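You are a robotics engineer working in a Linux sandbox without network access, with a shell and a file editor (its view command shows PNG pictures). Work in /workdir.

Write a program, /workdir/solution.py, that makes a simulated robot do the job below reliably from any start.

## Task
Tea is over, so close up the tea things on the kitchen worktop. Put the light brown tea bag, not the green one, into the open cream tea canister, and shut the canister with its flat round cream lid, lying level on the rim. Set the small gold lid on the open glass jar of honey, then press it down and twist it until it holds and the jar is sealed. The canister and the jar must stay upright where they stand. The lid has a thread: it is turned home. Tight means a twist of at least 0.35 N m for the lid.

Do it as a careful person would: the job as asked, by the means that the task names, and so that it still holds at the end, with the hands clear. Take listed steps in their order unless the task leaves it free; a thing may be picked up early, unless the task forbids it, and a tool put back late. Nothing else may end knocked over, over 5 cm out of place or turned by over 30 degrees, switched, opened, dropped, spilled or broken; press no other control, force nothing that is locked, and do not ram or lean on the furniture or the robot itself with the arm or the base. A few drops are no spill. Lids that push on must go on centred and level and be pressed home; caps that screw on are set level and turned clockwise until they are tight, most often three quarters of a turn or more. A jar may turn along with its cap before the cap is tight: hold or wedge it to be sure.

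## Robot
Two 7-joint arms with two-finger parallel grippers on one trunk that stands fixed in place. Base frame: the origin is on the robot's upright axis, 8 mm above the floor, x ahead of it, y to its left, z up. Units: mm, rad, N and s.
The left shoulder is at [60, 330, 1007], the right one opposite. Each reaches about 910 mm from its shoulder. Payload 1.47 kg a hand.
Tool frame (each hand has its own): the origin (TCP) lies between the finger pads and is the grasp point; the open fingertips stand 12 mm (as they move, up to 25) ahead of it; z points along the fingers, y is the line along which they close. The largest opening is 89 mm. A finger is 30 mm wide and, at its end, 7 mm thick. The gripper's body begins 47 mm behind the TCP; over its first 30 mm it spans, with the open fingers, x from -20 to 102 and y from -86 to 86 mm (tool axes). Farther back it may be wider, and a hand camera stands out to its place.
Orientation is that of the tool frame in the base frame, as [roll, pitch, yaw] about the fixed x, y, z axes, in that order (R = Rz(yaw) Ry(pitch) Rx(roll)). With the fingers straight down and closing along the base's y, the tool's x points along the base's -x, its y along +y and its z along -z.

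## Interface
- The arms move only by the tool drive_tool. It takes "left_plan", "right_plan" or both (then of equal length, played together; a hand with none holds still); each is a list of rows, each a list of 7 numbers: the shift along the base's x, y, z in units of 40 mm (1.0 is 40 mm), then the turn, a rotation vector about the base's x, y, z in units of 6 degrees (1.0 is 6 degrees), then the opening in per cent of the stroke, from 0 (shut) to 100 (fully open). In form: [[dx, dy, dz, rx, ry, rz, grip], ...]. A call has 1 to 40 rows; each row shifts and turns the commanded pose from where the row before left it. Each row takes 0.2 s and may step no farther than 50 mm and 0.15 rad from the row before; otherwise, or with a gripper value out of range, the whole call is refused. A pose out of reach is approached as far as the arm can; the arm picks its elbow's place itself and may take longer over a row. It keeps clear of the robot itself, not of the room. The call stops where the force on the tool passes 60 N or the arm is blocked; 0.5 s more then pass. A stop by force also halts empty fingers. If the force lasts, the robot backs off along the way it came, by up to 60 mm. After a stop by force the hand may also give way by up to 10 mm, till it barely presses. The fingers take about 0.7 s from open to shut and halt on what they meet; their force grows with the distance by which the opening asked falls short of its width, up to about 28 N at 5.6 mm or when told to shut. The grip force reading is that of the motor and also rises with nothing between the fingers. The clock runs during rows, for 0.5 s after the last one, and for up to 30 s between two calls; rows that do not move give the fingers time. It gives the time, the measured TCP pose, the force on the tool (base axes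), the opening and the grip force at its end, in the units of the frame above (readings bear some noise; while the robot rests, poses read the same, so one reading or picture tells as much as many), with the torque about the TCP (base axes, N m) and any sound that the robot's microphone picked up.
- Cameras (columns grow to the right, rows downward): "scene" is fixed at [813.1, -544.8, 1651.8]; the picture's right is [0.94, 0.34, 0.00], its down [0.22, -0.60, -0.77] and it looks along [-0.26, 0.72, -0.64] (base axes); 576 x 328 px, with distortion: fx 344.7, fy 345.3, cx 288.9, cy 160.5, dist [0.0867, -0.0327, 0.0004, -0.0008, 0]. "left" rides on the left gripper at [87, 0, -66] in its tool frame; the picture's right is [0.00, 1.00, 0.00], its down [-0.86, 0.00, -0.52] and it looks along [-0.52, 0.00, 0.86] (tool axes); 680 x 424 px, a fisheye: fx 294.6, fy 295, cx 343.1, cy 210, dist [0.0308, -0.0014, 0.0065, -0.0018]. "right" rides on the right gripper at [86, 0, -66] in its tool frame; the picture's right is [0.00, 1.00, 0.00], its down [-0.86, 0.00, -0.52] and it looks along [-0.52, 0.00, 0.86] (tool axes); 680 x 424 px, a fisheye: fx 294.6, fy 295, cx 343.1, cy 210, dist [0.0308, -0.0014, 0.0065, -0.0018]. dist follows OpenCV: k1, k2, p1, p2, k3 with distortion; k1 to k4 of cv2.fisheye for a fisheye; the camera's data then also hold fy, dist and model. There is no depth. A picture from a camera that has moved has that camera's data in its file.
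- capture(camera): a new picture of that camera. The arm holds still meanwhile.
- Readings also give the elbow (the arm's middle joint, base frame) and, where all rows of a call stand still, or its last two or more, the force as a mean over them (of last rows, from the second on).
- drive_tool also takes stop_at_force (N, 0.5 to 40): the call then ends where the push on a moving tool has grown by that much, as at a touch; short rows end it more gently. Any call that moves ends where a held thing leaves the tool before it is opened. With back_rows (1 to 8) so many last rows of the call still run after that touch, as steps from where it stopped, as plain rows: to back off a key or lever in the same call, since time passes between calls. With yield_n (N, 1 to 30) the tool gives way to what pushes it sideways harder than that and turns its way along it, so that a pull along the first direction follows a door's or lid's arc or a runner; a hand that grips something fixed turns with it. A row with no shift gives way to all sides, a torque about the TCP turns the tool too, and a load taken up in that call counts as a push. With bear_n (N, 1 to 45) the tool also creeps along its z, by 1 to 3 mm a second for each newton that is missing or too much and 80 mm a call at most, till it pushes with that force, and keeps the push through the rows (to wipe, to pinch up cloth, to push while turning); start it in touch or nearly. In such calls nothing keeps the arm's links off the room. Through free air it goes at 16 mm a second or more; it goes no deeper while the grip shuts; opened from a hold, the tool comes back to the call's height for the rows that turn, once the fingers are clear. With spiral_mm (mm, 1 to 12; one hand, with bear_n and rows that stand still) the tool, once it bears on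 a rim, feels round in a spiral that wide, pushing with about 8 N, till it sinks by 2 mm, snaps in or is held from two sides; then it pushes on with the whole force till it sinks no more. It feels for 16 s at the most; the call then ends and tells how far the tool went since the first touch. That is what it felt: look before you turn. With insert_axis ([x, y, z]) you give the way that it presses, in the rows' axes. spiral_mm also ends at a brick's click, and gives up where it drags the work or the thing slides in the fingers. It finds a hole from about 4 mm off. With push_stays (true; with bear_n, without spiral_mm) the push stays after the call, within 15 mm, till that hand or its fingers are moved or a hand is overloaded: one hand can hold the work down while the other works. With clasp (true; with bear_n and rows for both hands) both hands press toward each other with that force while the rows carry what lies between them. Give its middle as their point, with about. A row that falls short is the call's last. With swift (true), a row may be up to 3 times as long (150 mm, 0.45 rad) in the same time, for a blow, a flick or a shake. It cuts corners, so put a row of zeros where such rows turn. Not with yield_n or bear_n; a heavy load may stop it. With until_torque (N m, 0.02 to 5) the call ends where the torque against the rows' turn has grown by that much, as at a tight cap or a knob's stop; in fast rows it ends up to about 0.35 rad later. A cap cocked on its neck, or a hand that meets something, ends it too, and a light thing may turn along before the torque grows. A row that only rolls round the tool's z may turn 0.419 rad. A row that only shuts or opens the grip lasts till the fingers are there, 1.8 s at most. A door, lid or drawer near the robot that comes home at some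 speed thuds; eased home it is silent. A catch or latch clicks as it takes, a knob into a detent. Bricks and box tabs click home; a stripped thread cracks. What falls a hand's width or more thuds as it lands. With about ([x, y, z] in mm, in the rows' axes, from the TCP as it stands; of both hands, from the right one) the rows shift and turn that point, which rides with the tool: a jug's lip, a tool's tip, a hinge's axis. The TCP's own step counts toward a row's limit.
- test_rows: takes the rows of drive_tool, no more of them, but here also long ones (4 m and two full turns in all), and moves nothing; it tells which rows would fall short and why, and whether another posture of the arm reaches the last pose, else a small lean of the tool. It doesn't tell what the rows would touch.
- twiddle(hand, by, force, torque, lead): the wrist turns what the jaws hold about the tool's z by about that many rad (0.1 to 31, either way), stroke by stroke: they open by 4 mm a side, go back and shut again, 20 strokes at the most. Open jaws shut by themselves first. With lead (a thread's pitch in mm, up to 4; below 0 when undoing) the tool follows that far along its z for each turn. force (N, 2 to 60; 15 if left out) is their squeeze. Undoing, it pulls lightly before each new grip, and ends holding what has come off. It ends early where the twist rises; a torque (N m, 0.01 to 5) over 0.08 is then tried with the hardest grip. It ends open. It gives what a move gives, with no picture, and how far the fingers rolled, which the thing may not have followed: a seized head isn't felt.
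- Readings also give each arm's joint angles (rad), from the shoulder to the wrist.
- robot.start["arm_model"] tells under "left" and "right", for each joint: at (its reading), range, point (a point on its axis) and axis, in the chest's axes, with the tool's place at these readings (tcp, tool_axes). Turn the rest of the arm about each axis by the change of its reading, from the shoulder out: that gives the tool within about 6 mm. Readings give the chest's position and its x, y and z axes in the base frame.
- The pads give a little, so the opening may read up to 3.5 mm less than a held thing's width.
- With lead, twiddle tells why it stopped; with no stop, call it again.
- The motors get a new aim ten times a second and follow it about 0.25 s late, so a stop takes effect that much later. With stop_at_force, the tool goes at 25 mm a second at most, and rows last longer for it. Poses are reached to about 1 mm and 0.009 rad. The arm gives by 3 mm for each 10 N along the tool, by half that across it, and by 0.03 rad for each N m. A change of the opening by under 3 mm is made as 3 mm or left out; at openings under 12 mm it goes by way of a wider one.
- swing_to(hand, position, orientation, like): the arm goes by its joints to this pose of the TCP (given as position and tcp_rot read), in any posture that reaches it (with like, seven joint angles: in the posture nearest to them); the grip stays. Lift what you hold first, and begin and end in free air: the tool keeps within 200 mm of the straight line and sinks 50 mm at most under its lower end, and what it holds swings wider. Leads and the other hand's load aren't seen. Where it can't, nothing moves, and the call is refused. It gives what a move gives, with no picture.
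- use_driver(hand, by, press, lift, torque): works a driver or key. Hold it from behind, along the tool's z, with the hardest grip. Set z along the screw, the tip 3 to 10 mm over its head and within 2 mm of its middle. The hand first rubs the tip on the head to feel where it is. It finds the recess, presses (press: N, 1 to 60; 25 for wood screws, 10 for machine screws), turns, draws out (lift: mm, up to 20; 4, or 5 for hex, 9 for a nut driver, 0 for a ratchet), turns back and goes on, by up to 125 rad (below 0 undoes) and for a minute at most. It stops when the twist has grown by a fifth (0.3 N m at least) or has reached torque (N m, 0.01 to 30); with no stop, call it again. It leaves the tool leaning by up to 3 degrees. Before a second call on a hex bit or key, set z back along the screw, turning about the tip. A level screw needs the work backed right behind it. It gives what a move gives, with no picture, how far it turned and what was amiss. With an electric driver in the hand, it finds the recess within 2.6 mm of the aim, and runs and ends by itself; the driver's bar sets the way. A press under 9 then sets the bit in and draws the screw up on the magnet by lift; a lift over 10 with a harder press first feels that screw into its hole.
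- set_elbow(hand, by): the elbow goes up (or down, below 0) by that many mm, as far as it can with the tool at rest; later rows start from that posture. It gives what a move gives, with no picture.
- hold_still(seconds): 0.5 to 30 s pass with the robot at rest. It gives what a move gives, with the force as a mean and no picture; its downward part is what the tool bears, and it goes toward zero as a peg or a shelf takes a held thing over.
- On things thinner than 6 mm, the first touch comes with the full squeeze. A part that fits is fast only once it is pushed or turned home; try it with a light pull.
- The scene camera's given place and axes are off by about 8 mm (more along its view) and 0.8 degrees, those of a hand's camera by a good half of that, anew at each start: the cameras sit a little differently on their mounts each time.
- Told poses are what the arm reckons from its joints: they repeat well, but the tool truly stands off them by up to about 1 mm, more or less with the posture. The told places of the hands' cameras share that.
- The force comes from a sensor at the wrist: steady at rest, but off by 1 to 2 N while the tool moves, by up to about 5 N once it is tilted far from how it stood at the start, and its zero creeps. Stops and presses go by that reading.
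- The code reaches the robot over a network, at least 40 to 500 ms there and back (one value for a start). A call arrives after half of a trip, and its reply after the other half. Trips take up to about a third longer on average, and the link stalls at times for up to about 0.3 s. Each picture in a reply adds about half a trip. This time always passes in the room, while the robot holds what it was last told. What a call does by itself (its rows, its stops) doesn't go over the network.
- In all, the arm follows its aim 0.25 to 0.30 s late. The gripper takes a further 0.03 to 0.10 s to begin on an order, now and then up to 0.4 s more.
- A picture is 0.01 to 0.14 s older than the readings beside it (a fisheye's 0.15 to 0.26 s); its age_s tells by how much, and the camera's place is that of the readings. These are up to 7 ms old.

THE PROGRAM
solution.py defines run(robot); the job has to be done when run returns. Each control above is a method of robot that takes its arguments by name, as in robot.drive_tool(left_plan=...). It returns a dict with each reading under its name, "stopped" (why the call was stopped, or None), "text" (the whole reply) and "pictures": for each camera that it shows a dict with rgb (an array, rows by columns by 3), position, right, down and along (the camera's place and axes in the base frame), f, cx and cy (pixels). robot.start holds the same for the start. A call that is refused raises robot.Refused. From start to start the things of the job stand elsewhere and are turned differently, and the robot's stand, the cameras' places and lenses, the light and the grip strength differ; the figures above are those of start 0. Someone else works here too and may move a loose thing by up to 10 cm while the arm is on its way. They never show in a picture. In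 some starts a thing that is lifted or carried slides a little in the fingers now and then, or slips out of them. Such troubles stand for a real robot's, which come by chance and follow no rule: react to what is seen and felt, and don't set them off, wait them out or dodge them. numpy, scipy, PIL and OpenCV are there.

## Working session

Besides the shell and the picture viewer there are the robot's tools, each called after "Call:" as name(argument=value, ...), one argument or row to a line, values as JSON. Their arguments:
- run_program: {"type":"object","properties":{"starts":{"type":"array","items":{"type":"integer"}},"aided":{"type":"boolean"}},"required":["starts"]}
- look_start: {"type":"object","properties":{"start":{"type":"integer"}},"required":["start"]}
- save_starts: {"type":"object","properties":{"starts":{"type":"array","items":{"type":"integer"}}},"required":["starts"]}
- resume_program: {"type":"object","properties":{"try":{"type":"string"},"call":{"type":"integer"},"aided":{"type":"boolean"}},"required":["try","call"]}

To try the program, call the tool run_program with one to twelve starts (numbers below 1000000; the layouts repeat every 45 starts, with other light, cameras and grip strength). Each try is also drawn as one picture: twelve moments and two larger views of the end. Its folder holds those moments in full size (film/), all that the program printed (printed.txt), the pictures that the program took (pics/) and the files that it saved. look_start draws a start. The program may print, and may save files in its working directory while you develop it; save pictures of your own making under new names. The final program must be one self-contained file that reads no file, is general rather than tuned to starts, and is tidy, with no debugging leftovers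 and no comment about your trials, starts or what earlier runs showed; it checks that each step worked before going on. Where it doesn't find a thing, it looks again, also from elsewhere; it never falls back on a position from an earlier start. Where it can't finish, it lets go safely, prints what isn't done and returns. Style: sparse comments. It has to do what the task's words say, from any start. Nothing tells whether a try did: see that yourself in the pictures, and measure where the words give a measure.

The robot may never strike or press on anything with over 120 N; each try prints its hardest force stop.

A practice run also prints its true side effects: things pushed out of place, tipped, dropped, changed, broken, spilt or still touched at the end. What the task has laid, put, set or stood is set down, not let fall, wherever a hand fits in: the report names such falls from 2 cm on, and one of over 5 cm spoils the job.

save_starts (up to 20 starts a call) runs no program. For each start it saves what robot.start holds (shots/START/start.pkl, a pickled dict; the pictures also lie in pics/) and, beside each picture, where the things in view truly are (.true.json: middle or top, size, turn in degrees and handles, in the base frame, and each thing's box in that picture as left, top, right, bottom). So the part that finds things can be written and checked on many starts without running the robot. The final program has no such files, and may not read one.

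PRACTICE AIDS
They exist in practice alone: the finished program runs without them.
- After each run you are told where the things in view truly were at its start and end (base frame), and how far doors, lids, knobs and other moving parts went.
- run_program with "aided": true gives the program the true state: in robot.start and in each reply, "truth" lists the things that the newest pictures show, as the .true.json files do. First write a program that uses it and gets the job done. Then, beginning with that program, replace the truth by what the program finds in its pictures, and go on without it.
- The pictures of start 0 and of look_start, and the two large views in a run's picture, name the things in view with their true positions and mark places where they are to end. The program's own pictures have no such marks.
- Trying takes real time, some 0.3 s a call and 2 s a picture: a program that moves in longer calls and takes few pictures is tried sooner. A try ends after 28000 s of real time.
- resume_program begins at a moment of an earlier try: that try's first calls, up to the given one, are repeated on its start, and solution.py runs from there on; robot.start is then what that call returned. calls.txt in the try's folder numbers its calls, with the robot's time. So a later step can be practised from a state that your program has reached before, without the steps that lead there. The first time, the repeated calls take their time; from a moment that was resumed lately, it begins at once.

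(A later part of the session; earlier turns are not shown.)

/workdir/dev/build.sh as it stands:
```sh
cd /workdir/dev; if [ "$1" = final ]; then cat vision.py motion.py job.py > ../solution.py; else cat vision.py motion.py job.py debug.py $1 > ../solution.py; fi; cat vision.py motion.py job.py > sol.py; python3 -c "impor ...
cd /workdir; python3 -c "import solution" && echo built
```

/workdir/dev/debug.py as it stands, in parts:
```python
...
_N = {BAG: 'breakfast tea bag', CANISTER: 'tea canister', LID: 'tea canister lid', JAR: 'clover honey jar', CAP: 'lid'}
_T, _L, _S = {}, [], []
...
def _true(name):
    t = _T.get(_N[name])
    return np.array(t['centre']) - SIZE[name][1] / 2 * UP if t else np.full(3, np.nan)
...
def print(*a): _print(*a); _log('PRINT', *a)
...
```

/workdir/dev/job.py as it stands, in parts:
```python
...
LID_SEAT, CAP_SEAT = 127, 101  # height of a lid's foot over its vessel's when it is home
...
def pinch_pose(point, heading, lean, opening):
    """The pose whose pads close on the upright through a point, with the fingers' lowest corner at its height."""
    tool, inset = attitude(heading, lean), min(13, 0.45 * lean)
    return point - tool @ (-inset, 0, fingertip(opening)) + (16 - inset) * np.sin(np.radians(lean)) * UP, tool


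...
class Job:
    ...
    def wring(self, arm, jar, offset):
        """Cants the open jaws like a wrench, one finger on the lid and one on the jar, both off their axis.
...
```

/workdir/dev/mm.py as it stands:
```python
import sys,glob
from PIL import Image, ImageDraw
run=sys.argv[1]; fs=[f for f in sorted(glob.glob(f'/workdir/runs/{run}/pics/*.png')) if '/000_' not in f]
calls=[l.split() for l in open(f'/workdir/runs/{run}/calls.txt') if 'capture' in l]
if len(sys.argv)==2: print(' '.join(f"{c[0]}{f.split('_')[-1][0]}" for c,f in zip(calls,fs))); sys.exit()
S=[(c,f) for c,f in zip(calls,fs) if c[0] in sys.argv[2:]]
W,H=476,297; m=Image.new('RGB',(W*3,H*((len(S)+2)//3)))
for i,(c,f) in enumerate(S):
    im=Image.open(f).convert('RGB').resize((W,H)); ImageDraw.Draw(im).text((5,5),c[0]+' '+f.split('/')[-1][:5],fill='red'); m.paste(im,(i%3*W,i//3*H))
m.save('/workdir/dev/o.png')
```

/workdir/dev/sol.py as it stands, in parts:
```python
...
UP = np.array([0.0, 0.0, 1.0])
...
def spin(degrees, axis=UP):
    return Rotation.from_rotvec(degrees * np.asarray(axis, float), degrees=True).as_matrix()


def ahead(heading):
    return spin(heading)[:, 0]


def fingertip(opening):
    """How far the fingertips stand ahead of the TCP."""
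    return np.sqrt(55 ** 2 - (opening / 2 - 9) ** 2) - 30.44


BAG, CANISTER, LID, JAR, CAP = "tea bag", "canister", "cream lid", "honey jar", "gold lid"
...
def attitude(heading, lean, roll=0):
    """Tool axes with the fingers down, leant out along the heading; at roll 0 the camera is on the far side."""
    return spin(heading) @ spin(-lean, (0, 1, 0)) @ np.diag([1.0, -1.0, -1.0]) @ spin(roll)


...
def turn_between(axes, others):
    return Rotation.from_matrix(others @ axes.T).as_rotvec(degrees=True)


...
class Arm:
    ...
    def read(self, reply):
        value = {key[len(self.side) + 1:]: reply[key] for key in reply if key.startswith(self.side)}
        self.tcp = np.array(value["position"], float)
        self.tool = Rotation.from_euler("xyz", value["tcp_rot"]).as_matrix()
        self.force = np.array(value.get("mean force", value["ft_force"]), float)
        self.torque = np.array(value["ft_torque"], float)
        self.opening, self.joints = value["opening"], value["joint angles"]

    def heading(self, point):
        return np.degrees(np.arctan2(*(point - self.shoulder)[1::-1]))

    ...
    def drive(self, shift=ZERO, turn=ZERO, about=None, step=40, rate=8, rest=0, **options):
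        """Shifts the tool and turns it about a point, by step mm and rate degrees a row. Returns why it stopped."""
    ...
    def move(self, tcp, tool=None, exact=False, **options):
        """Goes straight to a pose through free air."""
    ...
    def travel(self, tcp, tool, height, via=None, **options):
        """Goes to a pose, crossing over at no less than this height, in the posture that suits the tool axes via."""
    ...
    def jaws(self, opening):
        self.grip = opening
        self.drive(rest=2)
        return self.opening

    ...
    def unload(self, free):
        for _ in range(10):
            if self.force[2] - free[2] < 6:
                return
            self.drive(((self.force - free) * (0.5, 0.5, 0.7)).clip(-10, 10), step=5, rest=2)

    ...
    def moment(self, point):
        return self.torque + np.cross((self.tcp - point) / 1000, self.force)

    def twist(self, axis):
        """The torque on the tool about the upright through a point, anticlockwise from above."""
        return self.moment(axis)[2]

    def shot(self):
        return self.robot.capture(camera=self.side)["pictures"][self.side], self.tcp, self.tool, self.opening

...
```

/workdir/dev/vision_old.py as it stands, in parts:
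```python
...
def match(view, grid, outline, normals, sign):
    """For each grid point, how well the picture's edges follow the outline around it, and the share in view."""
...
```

Call:
resume_program(
  try="124_start111061",
  call=168,
  aided=true,
)

```text
start 111061: the program ran to its end; ended at 270 s after 0 calls; force stops 0; side effects: none; picture: runs/126_start111061/film.png
truly, at the start (base frame, mm): breakfast tea bag middle [615.0, -384.0, 914.0], turned -50.0 degrees; tea canister middle [715.0, -470.0, 978.0], turned -50.0 degrees; tea canister lid middle [750.0, -310.0, 924.0], turned -50.0 degrees; clover honey jar middle [504.0, -610.0, 967.0], turned 160.0 degrees
truly, at the end (base frame, mm): breakfast tea bag middle [722.0, -470.0, 918.0], turned -12.0 degrees; tea canister middle [723.0, -470.0, 978.0], turned -50.0 degrees; tea canister lid middle [723.0, -470.0, 1051.0], turned -64.0 degrees; clover honey jar middle [503.0, -609.0, 967.0], turned 160.0 degrees; lid middle [503.0, -609.0, 1023.0], turned -32.0 degrees; large glass board middle [348.0, -688.0, 908.0], turned -50.0 degrees; white jug middle [635.0, -825.0, 1011.0], turned 30.0 degrees; brown mug middle [776.0, -649.0, 1180.0], turned -120.0 degrees; grey mug middle [781.0, -729.0, 1080.0], turned -45.0 degrees; white mug middle [797.0, -629.0, 990.0], turned -145.0 degrees; mug tree middle [811.0, -684.0, 1081.0], turned -50.0 degrees; kitchen roll middle [524.0, -958.0, 1021.0], turned -50.0 degrees; small glass board middle [724.0, -372.0, 908.0], turned -50.0 degrees; desert magnet middle [316.0, -473.0, 706.0], turned -140.0 degrees
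truly, parts that move: front right ring knob turns from 0 (shut) to 165 (open) degrees: 0 at the start, 0 to 0 on the way, 0 at the end; back right ring knob turns from 0 (shut) to 165 (open) degrees: 0 at the start, 0 to 0 on the way, 0 at the end; top oven dial turns from 0 (shut) to 200 (open) degrees: 0 at the start, 0 to 0 on the way, 0 at the end; kettle lid turns from 0 (shut) to 82 (open) degrees: -0 at the start, -0 to -0 on the way, -0 at the end; cutlery unit right drawer slides from 0 (shut) to 417 (open) mm: 0 at the start, 0 to 0 on the way, 0 at the end; kettle switch turns from 0 (shut) to 14 (open) degrees: -0 at the start, -0 to -0 on the way, -0 at the end; cutlery unit left drawer slides from 0 (shut) to 417 (open) mm: 0 at the start, 0 to 0 on the way, 0 at the end
clover honey jar [503.0, -609.0, 967.0] 160.0 0
lid [503.0, -609.0, 1023.0] -32.0 0
```

Call:
resume_program(
  try="124_start221806",
  call=279,
  aided=true,
)

```text
start 221806: the program ran to its end; ended at 440 s after 0 calls; force stops 0; side effects: none; picture: runs/127_start221806/film.png
truly, at the start (base frame, mm): breakfast tea bag middle [615.0, -384.0, 914.0], turned -50.0 degrees; tea canister middle [715.0, -470.0, 978.0], turned -50.0 degrees; tea canister lid middle [750.0, -310.0, 924.0], turned -50.0 degrees; clover honey jar middle [504.0, -610.0, 967.0], turned 160.0 degrees
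truly, at the end (base frame, mm): tea canister middle [723.0, -473.0, 978.0], turned -51.0 degrees; tea canister lid middle [724.0, -473.0, 1051.0], turned -63.0 degrees; clover honey jar middle [504.0, -613.0, 967.0], turned 55.0 degrees; lid middle [504.0, -613.0, 1021.0], turned 76.0 degrees; large glass board middle [348.0, -687.0, 908.0], turned -50.0 degrees; white jug middle [635.0, -825.0, 1011.0], turned 30.0 degrees; brown mug middle [776.0, -649.0, 1180.0], turned -120.0 degrees; grey mug middle [781.0, -729.0, 1080.0], turned -45.0 degrees; white mug middle [797.0, -629.0, 990.0], turned -145.0 degrees; mug tree middle [811.0, -684.0, 1081.0], turned -50.0 degrees; kitchen roll middle [524.0, -958.0, 1021.0], turned -50.0 degrees; small glass board middle [724.0, -372.0, 908.0], turned -50.0 degrees; coffee canister middle [611.0, -819.0, 1438.0], turned -140.0 degrees; desert magnet middle [316.0, -473.0, 706.0], turned -140.0 degrees; sugar canister middle [519.0, -896.0, 1438.0], turned -140.0 degrees
clover honey jar [504.0, -613.0, 967.0] 55.0 0
lid [504.0, -613.0, 1021.0] 76.0 0
```

Call:
resume_program(
  try="124_start111061",
  call=239,
  aided=true,
)

```text
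start 111061: the program ran to its end; ended at 392 s after 0 calls; force stops 0; side effects: none; picture: runs/128_start111061/film.png
truly, at the start (base frame, mm): breakfast tea bag middle [615.0, -384.0, 914.0], turned -50.0 degrees; tea canister middle [715.0, -470.0, 978.0], turned -50.0 degrees; tea canister lid middle [750.0, -310.0, 924.0], turned -50.0 degrees; clover honey jar middle [504.0, -610.0, 967.0], turned 160.0 degrees
truly, at the end (base frame, mm): tea canister middle [723.0, -470.0, 978.0], turned -50.0 degrees; tea canister lid middle [723.0, -470.0, 1051.0], turned -64.0 degrees; clover honey jar middle [502.0, -606.0, 967.0], turned 133.0 degrees; lid middle [502.0, -606.0, 1020.0], turned 56.0 degrees; large glass board middle [348.0, -688.0, 908.0], turned -50.0 degrees; white jug middle [635.0, -825.0, 1011.0], turned 30.0 degrees; brown mug middle [776.0, -649.0, 1180.0], turned -120.0 degrees; white mug middle [797.0, -629.0, 990.0], turned -145.0 degrees; grey mug middle [781.0, -729.0, 1080.0], turned -45.0 degrees; mug tree middle [811.0, -684.0, 1081.0], turned -50.0 degrees; kitchen roll middle [524.0, -958.0, 1021.0], turned -50.0 degrees; small glass board middle [724.0, -372.0, 908.0], turned -50.0 degrees; desert magnet middle [316.0, -473.0, 706.0], turned -140.0 degrees
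clover honey jar [502.0, -606.0, 967.0] 133.0 0
lid [502.0, -606.0, 1020.0] 56.0 0
```

```bash
cd /workdir/dev; python3 mm.py 124_start221806 175 179 196 198 202 279; cat x14.py
```

```text
def _rel(arm):
    arm.shot(); return (_T['lid']['yaw'] - _T[_N[JAR]]['yaw']) % 360
def _gauge(self, arm, stroke, *a):
    lean, start, end = stroke
    axis = self.sight_jar(arm, stroke) + (CAP_SEAT + 3.5) * UP
    tcp, tool = pinch_pose(axis, start, lean, 57)
    arm.move(tcp, tool, exact=True, step=8); arm.drive(turn=-20 * UP, about=axis, rest=2)
    idle, free = arm.twist(axis), arm.force
    arm.jaws(0)
    def go(d, n, limit=9):
        out = []
        for i in range(n):
            arm.drive((0.3 * (arm.force - free)), d * UP, axis, rest=2); out.append(round(100 * (arm.twist(axis) - idle)))
            if out[-1] > 100 * limit: break
        print(d, *out, 'rel', _rel(arm))
    go(0.4, 16); go(-0.4, 30, 0.3); go(0.4, 16); go(-0.4, 30, 0.6); go(0.4, 16)
    arm.jaws(68); arm.move(tcp, tool); arm.move(tcp + 40 * UP)
def _run(robot):
    job = Job(robot)
    job.find_things()
    job.accomplish(job.set_on_gold_lid, job.gold_lid_is_on)
    arm, other = job.arms[::-1]
    print('rel', _rel(arm))
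    job.tighten_one_handed(arm, other); job.gold_lid_is_on()
    print(job.twist, 'rel', _rel(arm))
    Job.screw = _gauge
    job.tighten_gold_lid()
```

View /workdir/dev/o.png

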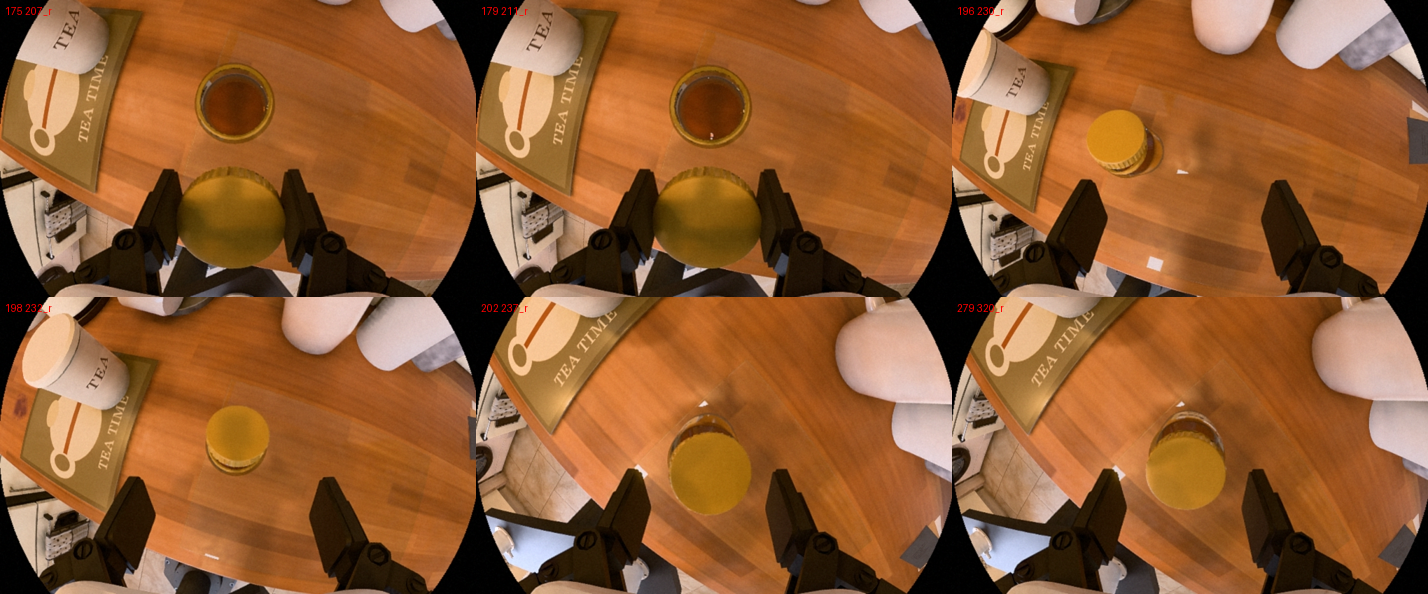

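```bash
cd /workdir/dev; cat > x16.py <<'E'

def _tr(arm, tag):
    r = arm.robot.capture(camera='right')
    t = {t['name']: t for t in r['truth']}; j, l = t.get('clover honey jar'), t.get('lid')
    for k in t: _T[k] = t[k]
    print(tag, arm.tcp, arm.force, '%.2f %.2f %.2f' % tuple(arm.torque), j and (j['centre'][:2], j['tilt'], j['yaw']), j and l and (l['yaw'] - j['yaw']) % 360)
def run(robot):
    job = Job(robot); arm = job.arms[1]
    d0 = Arm.drive
    def d(self, *a, **k):
        r = d0(self, *a, **k)
        if k.get('step') == 2: _tr(self, r[:20])
        return r
    Arm.drive = d
    for offset in 9, 12.5:
        arm.shot()
        print(job.wring(arm, _true(JAR) - 0.8 * UP, offset))
        _tr(arm, 'end')
E
sh build.sh x16.py
```

```text
built
```

Call:
resume_program(
  try="124_start111061",
  call=239,
  aided=true,
)

```text
start 111061: the program ran to its end; ended at 475 s after 75 calls; force stops 0; side effects: none; picture: runs/129_start111061/film.png
truly, at the start (base frame, mm): breakfast tea bag middle [615.0, -384.0, 914.0], turned -50.0 degrees; tea canister middle [715.0, -470.0, 978.0], turned -50.0 degrees; tea canister lid middle [750.0, -310.0, 924.0], turned -50.0 degrees; clover honey jar middle [504.0, -610.0, 967.0], turned 160.0 degrees
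truly, at the end (base frame, mm): tea canister middle [723.0, -470.0, 978.0], turned -50.0 degrees; tea canister lid middle [723.0, -470.0, 1051.0], turned -64.0 degrees; clover honey jar middle [502.0, -603.0, 967.0], turned 130.0 degrees; lid middle [502.0, -603.0, 1020.0], turned 32.0 degrees; large glass board middle [349.0, -688.0, 908.0], turned -50.0 degrees; white jug middle [635.0, -825.0, 1011.0], turned 30.0 degrees; brown mug middle [776.0, -649.0, 1180.0], turned -120.0 degrees; white mug middle [797.0, -629.0, 990.0], turned -145.0 degrees; grey mug middle [781.0, -729.0, 1080.0], turned -45.0 degrees; small glass board middle [724.0, -372.0, 908.0], turned -50.0 degrees; kitchen roll middle [524.0, -958.0, 1021.0], turned -50.0 degrees; mug tree middle [811.0, -684.0, 1081.0], turned -50.0 degrees; desert magnet middle [316.0, -473.0, 706.0], turned -140.0 degrees
2.3  1.8 33.3] 0.59 -0.30 -0.03 ([507.0, -610.0], 1, 132.0) 278.0
 [ 482.7 -598.8  996.1] [-1.9  1.2 41.8] 0.72 -0.42 -0.03 ([509.0, -610.0], 2, 134.0) 273.0
 [ 482.8 -598.5  995.3] [-3.2  2.3 49. ] 0.79 -0.54 -0.01 ([511.0, -609.0], 2, 136.0) 267.0
 [ 482.5 -597.8  995. ] [-1.7  2.3 48.6] 0.77 -0.64 0.00 ([511.0, -609.0], 2, 137.0) 265.0
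 [ 481.6 -596.6  994.8] [-1.6  2.6 50.2] 0.72 -0.68 -0.02 ([511.0, -608.0], 3, 138.0) 264.0
 [ 480.7 -596.5  994.6] [-0.6  1.1 49.5] 0.59 -0.81 -0.04 ([510.0, -608.0], 3, 139.0) 262.0
 [ 479.6 -595.9  994.9] [ 2.3 -0.7 42. ] 0.23 -0.73 -0.08 ([509.0, -607.0], 3, 139.0) 262.0
 [ 479.4 -596.1  995.1] [ 2.9 -0.7 34.9] 0.14 -0.59 -0.11 ([509.0, -607.0], 3, 140.0) 262.0
 [ 478.  -596.   995.3] [ 2.3 -0.1 27. ] 0.19 -0.41 -0.11 ([508.0, -607.0], 2, 140.0) 262.0
 [ 477.2 -596.4  995.6] [ 2.6 -0.8 19.7] 0.06 -0.30 -0.06 ([507.0, -607.0], 1, 140.0) 262.0
 [ 475.8 -596.7  995.6] [ 1.8 -0.9 11.1] 0.08 -0.10 -0.09 ([505.0, -607.0], 0, 139.0) 262.0
0.31349774158603144
end [ 473.5 -585.  1080.8] [ 0.7  0.1 -0.6] -0.06 0.10 -0.09 ([505.0, -606.0], 0, 138.0) 262.0
 [ 478.5 -598.5  996.6] [0.3 0.3 5.4] 0.02 0.07 -0.09 ([506.0, -607.0], 0, 138.0) 262.0
 [ 479.5 -598.5  996.2] [-1.   0.5 14.1] 0.36 -0.12 -0.04 ([507.0, -608.0], 1, 138.0) 262.0
 [ 480.8 -598.2  995.9] [-1.8  1.5 24.1] 0.43 -0.18 -0.03 ([508.0, -608.0], 1, 137.0) 262.0
 [ 480.7 -596.8  995.6] [-3.   2.2 34. ] 0.61 -0.28 0.00 ([508.0, -607.0], 2, 137.0) 262.0
 [ 481.8 -596.1  995.1] [-3.7  3.2 42.7] 0.77 -0.44 0.02 ([509.0, -607.0], 3, 136.0) 262.0
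 [ 481.3 -594.8  995.1] [-3.2  2.9 49.3] 0.62 -0.52 -0.01 ([509.0, -606.0], 4, 136.0) 261.0
 [ 480.9 -593.7  994.9] [-0.2  2.3 48.6] 0.58 -0.75 -0.04 ([509.0, -605.0], 5, 136.0) 261.0
 [ 480.5 -592.8  994.8] [-0.1  2.2 49.6] 0.52 -0.81 -0.04 ([508.0, -605.0], 5, 136.0) 262.0
 [ 480.5 -592.   995.1] [-0.4  2.5 49.7] 0.48 -0.83 -0.08 ([508.0, -604.0], 6, 136.0) 262.0
 [ 476.9 -592.5  994.8] [ 0.9 -0.3 41.8] 0.17 -0.76 -0.15 ([507.0, -604.0], 7, 139.0) 262.0
 [ 474.9 -593.8  994.4] [ 1.1 -2.6 33.2] -0.12 -0.50 -0.14 ([506.0, -604.0], 7, 138.0) 262.0
 [ 473.9 -594.7  994.3] [ 1.2 -2.2 26.5] -0.15 -0.36 -0.16 ([506.0, -604.0], 6, 138.0) 262.0
 [ 472.2 -595.1  994. ] [ 1.6 -2.1 18.4] -0.20 -0.18 -0.16 ([506.0, -603.0], 6, 137.0) 262.0
 [ 471.7 -595.1  994.2] [ 2.1 -1.1 11.1] -0.08 -0.08 -0.13 ([505.0, -603.0], 5, 137.0) 262.0
0.4094273864492533
end [ 469.9 -582.7 1080. ] [ 0.8 -0.2 -0.8] -0.05 0.11 -0.10 ([502.0, -603.0], 0, 130.0) 262.0
```

```bash
cd /workdir/dev; cat > gauge.py <<'E'

def _rel(arm):
    arm.shot(); return (_T['lid']['yaw'] - _T[_N[JAR]]['yaw']) % 360
def _gauge(job, jar=None):
    other, arm = job.arms
    if jar is not None:
        arm.grip = 68
        arm.travel(*pinch_pose(jar + 170 * UP, arm.heading(jar), 15, 57), jar[2] + 220)
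    r0 = _rel(arm); jar = _true(JAR)
    axis = jar + (CAP_SEAT + 3.5) * UP
    tcp, tool = pinch_pose(axis, arm.heading(jar), 15, 57)
    arm.grip = 68
    arm.move(tcp + 40 * UP, tool); arm.move(tcp, tool, exact=True, step=8); arm.jaws(0)
    local = (axis - arm.tcp) @ arm.tool
    arm.move(tcp + 150 * UP, step=10)
    axis = np.array([520, -160, axis[2] + 150])
    arm.move(*pinch_pose(axis, 30, 15, 57), step=20, rate=4)
    axis = arm.tcp + arm.tool @ local
    h = other.heading(axis); t = attitude(h, 85); p = axis - 55 * UP - 5 * ahead(h)
    other.grip = 89
    other.move(p - 130 * ahead(h), t); other.move(p, t, step=8); other.jaws(0)
    idle, free, out = arm.twist(axis), arm.force, []
    for i in range(40):
        arm.drive(0.3 * (arm.force - free), -0.7 * UP, axis, rest=2); out.append(round(100 * (arm.twist(axis) - idle)))
        if i % 3 == 2: out.append('(%d)' % _rel(arm))
        if arm.twist(axis) - idle > 0.6: break
    print('gauge', r0, *out, 'rel', _rel(arm))
E
cat gauge.py > x17.py; cat >> x17.py <<'E'
def run(robot):
    job = Job(robot)
    _gauge(job, np.array([505., -607, 911]))
E
sh build.sh x17.py
```

```text
built
```

Call:
resume_program(
  try="124_start111061",
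  call=320,
  aided=true,
)

```text
start 111061: the program ran to its end; ended at 583 s after 33 calls; force stops 0; side effects: s clover honey jar was pushed out of place; s clover honey jar is still touched; s clover honey jar/cap is still touched; picture: runs/130_start111061/film.png
truly, at the start (base frame, mm): breakfast tea bag middle [615.0, -384.0, 914.0], turned -50.0 degrees; tea canister middle [715.0, -470.0, 978.0], turned -50.0 degrees; tea canister lid middle [750.0, -310.0, 924.0], turned -50.0 degrees; clover honey jar middle [504.0, -610.0, 967.0], turned 160.0 degrees
truly, at the end (base frame, mm): tea canister middle [723.0, -470.0, 978.0], turned -50.0 degrees; tea canister lid middle [723.0, -470.0, 1051.0], turned -64.0 degrees; clover honey jar middle [522.0, -161.0, 1117.0], turned -158.0 degrees; lid middle [522.0, -161.0, 1169.0], turned 99.0 degrees; small glass board middle [724.0, -372.0, 908.0], turned -50.0 degrees
gauge 264.0 15 37 37 (263) 38 38 37 (261) 38 38 39 (259) 34 39 57 (257) 90 rel 257.0
```

Call:
resume_program(
  try="124_start221806",
  call=384,
  aided=true,
)

```text
start 221806: the program ran to its end; ended at 651 s after 18 calls; force stops 0; side effects: s clover honey jar was pushed out of place; s clover honey jar is still touched; s clover honey jar/cap is still touched; picture: runs/131_start221806/film.png
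truly, at the start (base frame, mm): breakfast tea bag middle [615.0, -384.0, 914.0], turned -50.0 degrees; tea canister middle [715.0, -470.0, 978.0], turned -50.0 degrees; tea canister lid middle [750.0, -310.0, 924.0], turned -50.0 degrees; clover honey jar middle [504.0, -610.0, 967.0], turned 160.0 degrees
truly, at the end (base frame, mm): tea canister middle [723.0, -473.0, 978.0], turned -51.0 degrees; tea canister lid middle [724.0, -473.0, 1051.0], turned -63.0 degrees; clover honey jar middle [522.0, -159.0, 1117.0], turned 147.0 degrees; lid middle [522.0, -159.0, 1170.0], turned 57.0 degrees; small glass board middle [724.0, -372.0, 908.0], turned -50.0 degrees
gauge 271.0 5 11 48 (270) 66 rel 270.0
```

```bash
cd /workdir/dev; python3 - <<'E'
s=open('gauge.py').read()
s=s.replace("""    other.move(p - 130 * ahead(h), t); other.move(p, t, step=8); other.jaws(0)
    idle, free, out = arm.twist(axis), arm.force, []
""","""    other.move(p - 130 * ahead(h), t); arm.drive(rest=3)
    idle, free, out = arm.twist(axis), arm.force, []
    other.move(p, t, step=8); other.jaws(0)
""")
open('gauge.py','w').write(s)
E
cat > w2.py <<'E'

def _tr(arm, tag):
    r = arm.robot.capture(camera='right')
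    t = {t['name']: t for t in r['truth']}; j, l = t.get('clover honey jar'), t.get('lid')
    for k in t: _T[k] = t[k]
    print(tag, j and '%d %d t%d' % (*j['centre'][:2], j['tilt']), j and l and int(l['yaw'] - j['yaw']) % 360)
def _wring(self, arm, jar, offset, k=0.2, top=54, c=0.054, n=4):
        axes = spin(arm.heading(jar) + 30)
        beside_jar, beside_lid = np.sqrt(np.square([34, 28.3]) - offset ** 2)
        drop = np.sqrt(89 ** 2 + 8 ** 2 - (beside_jar + beside_lid) ** 2)
        cant = np.degrees(np.arctan2(drop, beside_jar + beside_lid) - np.arctan2(8, 89))
        on_lid, hinge = jar + axes @ (-offset, -beside_lid, 115), axes[:, 0]
        tool = spin(-cant, hinge) @ axes @ attitude(0, 0)
        tcp, arm.grip = on_lid - tool @ (15, 44.5, fingertip(89) - 8), 89
        for shift in (0, 6, 80), (0, 6, 10), (0, -2, 6):
            arm.move(tcp + axes @ shift, tool, exact=True)
        free, idle, greatest = arm.force, arm.moment(on_lid), 0
        arm.drive(-10 * UP, step=0.7, stop_at_force=2.5)
        loading = [(push, k, c) for push in (8, 16, 26, 36, 46) + (top,) * n]
        easing = [(push, k / 3, 0.044) for push in (44, 34, 26, 18, 10)]
        for push, side, lever in loading + easing:
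            if arm.tcp[2] < tcp[2] - 8:
                break
            strain, couple = arm.force - free - axes @ (0, side * push, push), (arm.moment(on_lid) - idle) @ hinge
            wanted = (lever + 0.115 * side) * push
            greatest = max(greatest, couple)
            r = arm.drive((strain * (0.4, 0.4, 0.6)).clip(-7, 7), np.clip(1.2 * (couple - wanted), -1.5, 1.5) * hinge, on_lid,
                      step=2, rest=2)
            _tr(arm, '%.0f %.0f %.0f' % tuple((arm.force - free) @ axes) + ' c%.2f' % ((arm.moment(on_lid) - idle) @ hinge) + r[:30])
        arm.unload(free)
        arm.drive(turn=turn_between(arm.tool, tool) + 4 * hinge, about=on_lid, rate=1)
        arm.move(arm.tcp + axes @ (0, 8, 80), step=5)
        _tr(arm, 'end')
E
cat gauge.py w2.py > x17.py; cat >> x17.py <<'E'
def run(robot):
    job = Job(robot); arm = job.arms[1]
    for offset in 4,:
        arm.shot()
        _wring(job, arm, _true(JAR) - 0.8 * UP, offset, n=6)
    _gauge(job)
E
sh build.sh x17.py
```

```text
built
```

Call:
resume_program(
  try="124_start111061",
  call=239,
  aided=true,
)

```text
start 111061: the program ran to its end; ended at 518 s after 102 calls; force stops 0; side effects: s clover honey jar tipped; s clover honey jar was pushed out of place; picture: runs/132_start111061/film.png
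truly, at the start (base frame, mm): breakfast tea bag middle [615.0, -384.0, 914.0], turned -50.0 degrees; tea canister middle [715.0, -470.0, 978.0], turned -50.0 degrees; tea canister lid middle [750.0, -310.0, 924.0], turned -50.0 degrees; clover honey jar middle [504.0, -610.0, 967.0], turned 160.0 degrees
truly, at the end (base frame, mm): tea canister middle [723.0, -470.0, 978.0], turned -50.0 degrees; tea canister lid middle [723.0, -470.0, 1051.0], turned -64.0 degrees; clover honey jar middle [655.0, -581.0, 940.0], turned 77.0 degrees; small glass board middle [724.0, -371.0, 908.0], turned -50.0 degrees; lid middle [603.0, -569.0, 940.0], turned 77.0 degrees
truly, parts that move: kettle lid turns from 0 (shut) to 82 (open) degrees: -0 at the start, -0 to -0 on the way, -0 at the end; cutlery unit right drawer slides from 0 (shut) to 417 (open) mm: 0 at the start, 0 to 0 on the way, 0 at the end
-1 -0 6 c0.44 503 -608 t0 283
-1 1 15 c0.94 504 -609 t1 283
-2 2 24 c1.49 506 -612 t2 283
-3 4 35 c2.05 508 -614 t3 282
-2 4 43 c2.15 509 -617 t5 280
-2 4 52 c2.07 512 -622 t7 277
-1 5 54 c2.03 513 -625 t8 275
-0 4 54 c1.50 513 -630 t10 273
-0 5 54 c1.32 513 -633 t11 271
-1 5 54 c1.06 513 -638 t13 270
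-1 5 54 c0.80 513 -641 t15 268
0 4 46 c0.41 512 -643 t17 267
-0 -1 9 c0.06 654 -582 t90 0
end 655 -581 t90 0
gauge 0.0 -1 0 -1 (0) 0 0 0 (0) -1 0 0 (0) 1 0 0 (0) 1 1 2 (0) 0 0 0 (0) 1 2 2 (0) 1 1 0 (0) 1 1 1 (0) 1 0 0 (0) 0 0 2 (0) 1 2 1 (0) 1 0 1 (0) 1 rel 0.0
```

```bash
cd /workdir/dev; sed -i 's/for i in range(40):/for i in range(50):/; s/-0.7 \* UP, axis/-1 * UP, axis/' gauge.py; cat gauge.py w2.py > x17.py; cat >> x17.py <<'E'
def run(robot):
    job = Job(robot); arm = job.arms[1]
    _gauge(job)
E
sh build.sh x17.py
```

```text
built
```

Call:
resume_program(
  try="124_start111061",
  call=239,
  aided=true,
)

```text
start 111061: the program ran to its end; ended at 454 s after 47 calls; force stops 0; side effects: s clover honey jar was pushed out of place; s clover honey jar is still touched; s clover honey jar/cap is still touched; picture: runs/133_start111061/film.png
truly, at the start (base frame, mm): breakfast tea bag middle [615.0, -384.0, 914.0], turned -50.0 degrees; tea canister middle [715.0, -470.0, 978.0], turned -50.0 degrees; tea canister lid middle [750.0, -310.0, 924.0], turned -50.0 degrees; clover honey jar middle [504.0, -610.0, 967.0], turned 160.0 degrees
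truly, at the end (base frame, mm): tea canister middle [723.0, -470.0, 978.0], turned -50.0 degrees; tea canister lid middle [723.0, -470.0, 1051.0], turned -64.0 degrees; clover honey jar middle [522.0, -159.0, 1116.0], turned -167.0 degrees; lid middle [522.0, -161.0, 1169.0], turned 90.0 degrees; small glass board middle [724.0, -372.0, 908.0], turned -50.0 degrees
gauge 283.0 6 11 12 (280) 9 18 20 (277) 21 22 23 (273) 25 27 28 (270) 29 30 30 (267) 34 31 34 (264) 33 35 36 (262) 35 38 38 (259) 39 36 61 (257) rel 257.0
```

```bash
cd /workdir/dev; grep -n "JAR" vision.py | head; sed -i 's/easing = \[(push, k \/ 3, 0.044)/easing = [(push, k \/ 3, c - 0.004)/' w2.py; cat gauge.py w2.py > x17.py; cat >> x17.py <<'E'
def run(robot):
    job = Job(robot); arm = job.arms[1]
    for offset, c in (9, 0.05), (15, 0.046):
        arm.shot()
        _wring(job, arm, _true(JAR) - 0.8 * UP, offset, k=0, top=56, c=c)
E
sh build.sh x17.py
```

```text
43:BAG, CANISTER, LID, JAR, CAP = "tea bag", "canister", "cream lid", "honey jar", "gold lid"
44:SIZE = {BAG: (32, 7), CANISTER: (50, 135), LID: (50, 26), JAR: (34, 113), CAP: (29, 15)}  # radius, height
54:    JAR: [(29.2 * RING, RING, 96.5, 1), (24.7 * RING, RING, 96.5, -1)],
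58:LEAST_SCORE = {BAG: 0.45, CANISTER: 0.36, LID: 0.55, JAR: 0.33, CAP: 0.55}
59:LEAST_SHARE = {BAG: 0.7, CANISTER: 0.36, LID: 0.55, JAR: 0.42, CAP: 0.62}
281:    height, reach = {BAG: (6, 12), CANISTER: (134, 26), LID: (26, 26), JAR: (58, 15), CAP: (15, 15)}[name]
286:                           JAR: green < 0.1 and red - green > -0.22,
built
```

Call:
resume_program(
  try="124_start111061",
  call=239,
  aided=true,
)

```text
start 111061: the program ran to its end; ended at 482 s after 80 calls; force stops 0; side effects: none; picture: runs/134_start111061/film.png
truly, at the start (base frame, mm): breakfast tea bag middle [615.0, -384.0, 914.0], turned -50.0 degrees; tea canister middle [715.0, -470.0, 978.0], turned -50.0 degrees; tea canister lid middle [750.0, -310.0, 924.0], turned -50.0 degrees; clover honey jar middle [504.0, -610.0, 967.0], turned 160.0 degrees
truly, at the end (base frame, mm): tea canister middle [723.0, -470.0, 978.0], turned -50.0 degrees; tea canister lid middle [723.0, -470.0, 1051.0], turned -64.0 degrees; clover honey jar middle [508.0, -608.0, 967.0], turned 136.0 degrees; lid middle [508.0, -608.0, 1020.0], turned 34.0 degrees; large glass board middle [349.0, -688.0, 908.0], turned -50.0 degrees; white jug middle [635.0, -825.0, 1011.0], turned 30.0 degrees; brown mug middle [776.0, -649.0, 1180.0], turned -120.0 degrees; white mug middle [797.0, -629.0, 990.0], turned -145.0 degrees; grey mug middle [781.0, -729.0, 1080.0], turned -45.0 degrees; small glass board middle [724.0, -372.0, 908.0], turned -50.0 degrees; kitchen roll middle [524.0, -958.0, 1021.0], turned -50.0 degrees; mug tree middle [811.0, -684.0, 1081.0], turned -50.0 degrees; desert magnet middle [316.0, -473.0, 706.0], turned -140.0 degrees
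-1 -0 6 c0.40 503 -608 t0 283
-1 -0 13 c0.68 504 -608 t0 283
-2 1 24 c1.36 505 -608 t1 282
-3 2 33 c1.85 507 -609 t1 278
-4 0 42 c2.11 508 -609 t0 274
-5 1 50 c2.56 510 -610 t0 267
-5 1 55 c2.79 510 -609 t0 265
-2 -0 55 c2.67 510 -609 t1 264
-1 1 56 c2.72 510 -609 t1 263
4 -2 45 c1.64 509 -608 t0 263
4 -1 35 c1.21 508 -609 t0 263
3 -0 29 c0.65 508 -608 t0 263
1 -1 20 c0.03 508 -609 t1 263
1 -0 14 c0.03 507 -609 t1 263
end 508 -609 t0 263
0 -0 6 c0.19 510 -610 t0 263
-1 0 15 c0.78 511 -611 t0 263
-3 1 24 c1.25 512 -611 t1 263
-4 1 34 c1.70 513 -611 t2 263
-5 2 43 c2.15 513 -611 t2 263
-7 2 54 c2.65 513 -610 t2 262
-2 1 54 c2.32 512 -610 t3 262
-1 1 55 c2.39 512 -610 t3 261
-2 1 56 c2.49 513 -610 t3 260
2 -1 44 c1.79 511 -609 t3 257
2 -2 36 c1.36 511 -609 t2 257
2 -1 29 c0.99 510 -608 t2 258
2 -0 20 c0.74 509 -608 t1 257
1 -1 10 c0.08 508 -608 t0 258
end 508 -608 t0 258
```

```bash
cd /workdir/dev; sed -n '274,282p' ../runs/134_start111061/calls.txt; cat gauge.py w2.py > x17.py; cat >> x17.py <<'E'
def run(robot):
    job = Job(robot); arm = job.arms[1]
    for offset, c in (12, 0.048),:
        arm.shot()
        _wring(job, arm, _true(JAR) - 0.8 * UP, offset, k=0, top=56, c=c, n=16)
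E
sh build.sh x17.py
```

```text
274 428.7 s drive_tool
275 429.0 s capture
276 430.5 s drive_tool
277 432.8 s drive_tool
278 437.1 s drive_tool
279 437.2 s capture
280 437.4 s capture
281 438.7 s drive_tool
282 440.0 s drive_tool
built
```

Call:
resume_program(
  try="134_start111061",
  call=279,
  aided=true,
)

```text
start 111061: the program ran to its end; ended at 496 s after 61 calls; force stops 0; side effects: none; picture: runs/135_start111061/film.png
truly, at the start (base frame, mm): breakfast tea bag middle [615.0, -384.0, 914.0], turned -50.0 degrees; tea canister middle [715.0, -470.0, 978.0], turned -50.0 degrees; tea canister lid middle [750.0, -310.0, 924.0], turned -50.0 degrees; clover honey jar middle [504.0, -610.0, 967.0], turned 160.0 degrees
truly, at the end (base frame, mm): tea canister middle [723.0, -470.0, 978.0], turned -50.0 degrees; tea canister lid middle [723.0, -470.0, 1051.0], turned -64.0 degrees; clover honey jar middle [505.0, -606.0, 967.0], turned 137.0 degrees; lid middle [505.0, -606.0, 1020.0], turned 34.0 degrees; large glass board middle [349.0, -688.0, 908.0], turned -50.0 degrees; white jug middle [635.0, -825.0, 1011.0], turned 30.0 degrees; brown mug middle [776.0, -649.0, 1180.0], turned -120.0 degrees; white mug middle [797.0, -629.0, 990.0], turned -145.0 degrees; grey mug middle [781.0, -729.0, 1080.0], turned -45.0 degrees; small glass board middle [724.0, -372.0, 908.0], turned -50.0 degrees; kitchen roll middle [524.0, -958.0, 1021.0], turned -50.0 degrees; mug tree middle [811.0, -684.0, 1081.0], turned -50.0 degrees; desert magnet middle [316.0, -473.0, 706.0], turned -140.0 degrees
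-1 -0 6 c0.18 510 -610 t0 263
-2 0 15 c0.86 511 -611 t0 263
-2 -0 23 c1.18 511 -611 t1 263
-3 1 33 c1.77 512 -611 t1 263
-5 2 43 c2.27 513 -611 t1 263
-5 2 52 c2.66 513 -611 t2 263
-3 1 54 c2.70 512 -610 t2 263
-1 0 55 c2.59 512 -610 t3 263
-0 1 55 c2.58 512 -610 t3 261
-2 0 57 c2.63 512 -610 t3 260
-1 1 57 c2.59 512 -610 t3 260
-0 1 56 c2.55 512 -610 t3 260
-0 1 55 c2.52 512 -609 t3 259
-0 0 56 c2.53 512 -609 t3 258
-1 1 57 c2.76 512 -609 t4 257
-0 0 55 c2.56 512 -609 t4 257
-0 0 56 c2.58 512 -609 t4 257
0 0 55 c2.51 512 -609 t4 257
-1 1 57 c2.71 512 -608 t4 257
-1 1 57 c2.66 512 -608 t4 257
0 0 55 c2.53 512 -608 t4 257
2 0 45 c1.98 510 -607 t4 257
3 -0 37 c1.60 509 -607 t3 257
2 -1 27 c1.25 508 -606 t1 257
2 -1 19 c0.79 507 -607 t1 257
0 0 12 c0.08 505 -606 t0 258
end 505 -606 t0 257
```

```bash
cd /workdir/dev; cat > tiltstat.py <<'E'
import glob,re,os,numpy as np
out=[]
for f in sorted(glob.glob('/workdir/runs/*/log.txt')):
    n=int(f.split('/')[-2].split('_')[0])
    if n<75: continue
    L=open(f).read().split('\n'); jar=None; rel=None
    for i,l in enumerate(L):
        m=re.match(r'NOTE honey jar True \[(.*?)\]',l)
        if m: jar=np.array(m.group(1).split(),float)
        if l.startswith('CALL release [array'): rel=l[19:]
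        m=re.match(r'NOTE gold lid True \[(.*?)\]',l)
        if m and rel and jar is not None:
            c=np.array(m.group(1).split(),float); out.append((np.hypot(*(c-jar)[:2]),(c-jar)[2],f.split('/')[-2],rel)); break
print(len(out))
out.sort(key=lambda o:-o[1])
for o in out[:8]: print('%.1f %.1f'%o[:2],*o[2:])
print(np.percentile([o[1] for o in out],(0,5,50,95)),np.percentile([o[0] for o in out],(5,50,80,90)))
out.sort(key=lambda o:-o[0])
for o in [o for o in out if o[0]<15][:8]: print('%.1f %.1f'%o[:2],*o[2:])
E
python3 tiltstat.py; sed -n '175,197p' ../runs/124_start221806/calls.txt | tr '\n' ';'
```

```text
56
1.7 107.6 107_start61112 ([-2.5,  0.6, -8.1])]
3.2 107.3 113_start61112 ([-2.3,  0. , -7.5])]
3.8 106.8 087_start436 ([-2.9, -0.2, -8.4])]
2.6 105.6 086_start426 ([-1.9, -0.1, -7.2])]
3.4 105.4 086_start428 ([-2.4,  0.4, -9.1])]
3.6 105.4 113_start542 ([-0.7, -0.3, -6.9])]
3.1 105.3 087_start440 ([-2.8,  0.8, -8. ])]
3.0 105.3 087_start467 ([-2.3,  0.1, -7.8])]
[101.3   102.275 104.15  105.9  ] [1.3853715  2.62382023 3.20156212 3.80985513]
4.7 105.2 113_start522 ([ -2.8,  -0.4, -11.8])]
4.4 101.3 086_start432 ([-2.4, -0.3, -8.8])]
4.3 104.3 102_start308 ([-2.9, -0.1, -7.9])]
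4.0 104.2 120_start521 ([-2.6, -0.5, -8.6])]
3.9 104.1 102_start1503 ([-3.7,  1.3, -7.2])]
3.8 106.8 087_start436 ([-2.9, -0.2, -8.4])]
3.8 104.3 113_start535 ([-2.9,  0.2, -7.2])]
3.6 105.4 113_start542 ([-0.7, -0.3, -6.9])]
175 269.6 s capture;176 271.3 s drive_tool;177 272.4 s drive_tool;178 273.9 s drive_tool;179 274.0 s capture;180 276.1 s drive_tool;181 277.4 s drive_tool;182 278.4 s drive_tool;183 279.5 s drive_tool;184 280.5 s drive_tool;185 286.3 s drive_tool;186 287.9 s drive_tool;187 288.8 s drive_tool;188 290.8 s drive_tool;189 294.2 s drive_tool;190 297.0 s drive_tool;191 299.0 s drive_tool;192 300.5 s drive_tool;193 302.1 s drive_tool;194 303.4 s drive_tool;195 304.9 s drive_tool;196 305.0 s capture;197 306.3 s drive_tool;
```

```bash
cd /workdir/dev; sh build.sh
```

```text
built
```

Call:
run_program(
  starts=[221806],
  aided=true,
)

```text
start 221806: the program ran to its end; ended at 550 s after 333 calls; force stops 0; side effects: none; picture: runs/136_start221806/film.png
truly, at the start (base frame, mm): breakfast tea bag middle [615.0, -384.0, 914.0], turned -50.0 degrees; tea canister middle [715.0, -470.0, 978.0], turned -50.0 degrees; tea canister lid middle [750.0, -310.0, 924.0], turned -50.0 degrees; clover honey jar middle [504.0, -610.0, 967.0], turned 160.0 degrees
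truly, at the end (base frame, mm): breakfast tea bag middle [722.0, -470.0, 918.0], turned -13.0 degrees; tea canister middle [723.0, -472.0, 978.0], turned -50.0 degrees; tea canister lid middle [723.0, -472.0, 1051.0], turned -64.0 degrees; clover honey jar middle [491.0, -593.0, 967.0], turned 155.0 degrees; lid middle [491.0, -593.0, 1020.0], turned 52.0 degrees
truly, parts that move: front right ring knob turns from 0 (shut) to 165 (open) degrees: 0 at the start, 0 to 0 on the way, 0 at the end; back right ring knob turns from 0 (shut) to 165 (open) degrees: 0 at the start, 0 to 0 on the way, 0 at the end; top oven dial turns from 0 (shut) to 200 (open) degrees: 0 at the start, 0 to 0 on the way, 0 at the end; kettle lid turns from 0 (shut) to 82 (open) degrees: -0 at the start, -0 to -0 on the way, -0 at the end; cutlery unit right drawer slides from 0 (shut) to 417 (open) mm: 0 at the start, 0 to 0 on the way, 0 at the end; cutlery unit left drawer slides from 0 (shut) to 417 (open) mm: 0 at the start, 0 to 0 on the way, 0 at the end
Done. The gold lid took a twist of 0.44 N m.
```

```bash
cd /workdir; grep -E "set_on_gold|HELD gold|CALL (rel|make_s|wring|sight)|NOTE (gold|honey)|STILL (honey|gold)" runs/136_start221806/log.txt | tail -42 | sed -E 's/<set_on[a-z_<]*//; s/ G [0-9.]+ q \[[^]]*\]//; s/ +/ /g' | cut -c1-170
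cat > solution.py <<'E'
def run(robot):
    r = robot.capture(camera='right')
    print(r['right_position'], r['right_ft_force'], r['right_opening'])
    for t in r.get('truth', []):
        if t['name'] in ('lid', 'clover honey jar'): print(t['name'], t['centre'], t['yaw'], t['tilt'])
E
```

```text
r reach_for<pick p [ 327.9 -695.1 943.7] d [ -0.7 0.1 -36.8] F [-0.3 -0.3 -0.7] Tz 0.02 op 69.5 
r move<reach_for<pick p [ 328. -695.3 941.6] d [ 0.1 -0.2 -2.1] F [-0.3 -0.2 -0.9] Tz 0.02 op 69.5 
STILL gold lid True ['0.81', '1.00', '0.90'] err [ 0.5 -1.4 1.6]
r touch<pick p [ 327.8 -695.6 934.1] d [-0.2 -0.3 -7.5] F [-0.2 -0.5 -0.3] Tz 0.03 op 69.5 d): the force on the tool changed by as mu
r touch<pick p [ 327.8 -695.6 934. ] d [ 0. 0. -0.1] F [-0.1 -0.4 -0.4] Tz 0.02 op 69.5 ): the force on the tool changed by as muc
r pick p [ 328. -695.6 936.9] d [0.2 0. 2.9] F [-0.2 -0.5 -1.3] Tz 0.01 op 69.5 
r jaws<pick p [ 328.2 -695.9 937.2] d [ 0.2 -0.3 0.3] F [-0.2 -0.6 0.1] Tz 0.02 op 57.1 
r move<pick p [ 328.1 -695.3 966.9] d [-0.1 0.6 29.7] F [-0.4 -0.4 -1.3] Tz 0.02 op 57.1 
r move<travel<bring p [ 328. -695.7 1120.6] d [ -0.1 -0.4 153.7] F [-0.3 -0.6 -1.4] Tz 0.03 op 57.1 
r move<travel<bring p [ 452.1 -577.4 1120.6] d [124.1 118.3 0. ] F [-0.3 -0.9 -1.5] Tz 0.06 op 57.1 
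r move<travel<bring p [ 451.9 -577.7 1074.9] d [ -0.2 -0.3 -45.7] F [-0.2 -0.7 -1.3] Tz 0.04 op 57.1 
HELD gold lid [-13.7 0. 23.2] from [-13.7 -0. 23.1] share 0.94 tilt 0.0 0 err [ 0.9 -0.7 -0.4]
STILL honey jar True ['0.68', '0.69', '0.55'] err [ 0.2 -0.6 -0.3]
r move<dip p [ 512.5 -616.4 1071.4] d [ 60.6 -38.7 -3.5] F [-0.1 -0.4 -0.9] Tz 0.01 op 57.1 
r move<dip p [ 513.2 -615.4 1060.5] d [ 0.7 1. -10.9] F [-0.2 -0.6 -0.8] Tz 0.03 op 57.1 
r move<dip p [ 513.3 -617.3 1060.7] d [ 0.1 -1.9 0.2] F [-0.2 -0.3 -0.7] Tz 0.02 op 57.1 
r move<dip p [ 513.2 -615.6 1059.6] d [-0.1 1.7 -1.1] F [-0.1 -0.4 -1.1] Tz 0.02 op 57.1 
r move<dip p [ 513. -617.4 1060.9] d [-0.2 -1.8 1.3] F [-0.1 -0.3 -0.8] Tz 0.02 op 57.1 
r touch<dip p [ 512.9 -617.3 1047.9] d [ -0.1 0.1 -13. ] F [-0.1 -0.4 -0.2] Tz 0.02 op 57.1 d): the force on the tool changed by as mu
r touch<dip p [ 512.9 -617.2 1047.8] d [ 0. 0.1 -0.1] F [-0.1 -0.3 0. ] Tz 0.02 op 57.1 ): the force on the tool changed by as muc
r dip p [ 512.6 -617. 1048.9] d [-0.3 0.2 1.1] F [ 0. -0.5 -0.9] Tz 0.02 op 56.8 
r ease_on p [ 507.8 -614.4 1049.3] d [-4.8 2.6 0.4] F [ 0.1 -0.5 -0.8] Tz 0.02 op 57.1 
r ease_on p [ 504.6 -611.9 1045. ] d [-3.2 2.5 -4.3] F [-0.4 -0.7 -1.4] Tz 0.05 op 57.1 
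r touch p [ 504.9 -612.1 1041.8] d [ 0.3 -0.2 -3.2] F [-0.3 -1. -0.3] Tz 0.05 op 57.1 d): the force on the tool changed by as mu
r touch p [ 504.8 -612.1 1041.8] d [-0.1 0. 0. ] F [-0.3 -0.8 -0.5] Tz 0.04 op 56.8 ): the force on the tool changed by as muc
r jaws<release<g p [ 504.8 -612.1 1041.8] d [0. 0. 0.] F [-0.4 -0.6 -1.1] Tz 0.04 op 70.0 
CALL release [array([-1.7, -0.9, -8.2])]
r move p [ 504.8 -611.8 1072. ] d [ 0. 0.3 30.2] F [-0.4 -0.4 -1.5] Tz 0.03 op 70.0 
NOTE gold lid True [ 502.9 -610.4 1015.3] err [-0.1 -0.4 -0.2]
CALL sight_jar (array([-0.7, 0.1, -0.3]), [np.float64(0.8461807519197464)])
CALL make_stroke 0:-2
CALL make_stroke 55:-1
CALL make_stroke 110:-3
CALL make_stroke 165:2
CALL make_stroke 220:3
NOTE gold lid True [ 500.2 -604.7 1012.3] err [ 0.2 -0.7 -0.2]
CALL sight_jar (array([ 0.2, -0.4, -0.3]), [np.float64(0.8866081287463506)])
CALL wring 9:33
NOTE gold lid True [ 496.6 -599.3 1012. ] err [ 0.6 -0.3 -0.5]
CALL sight_jar (array([ 0.6, 0.5, -0.3]), [np.float64(0.9163191616535187)])
CALL wring 12.5:44
NOTE gold lid True [ 491.2 -593.7 1011.8] err [ 0.2 -0.7 -0.7]
```

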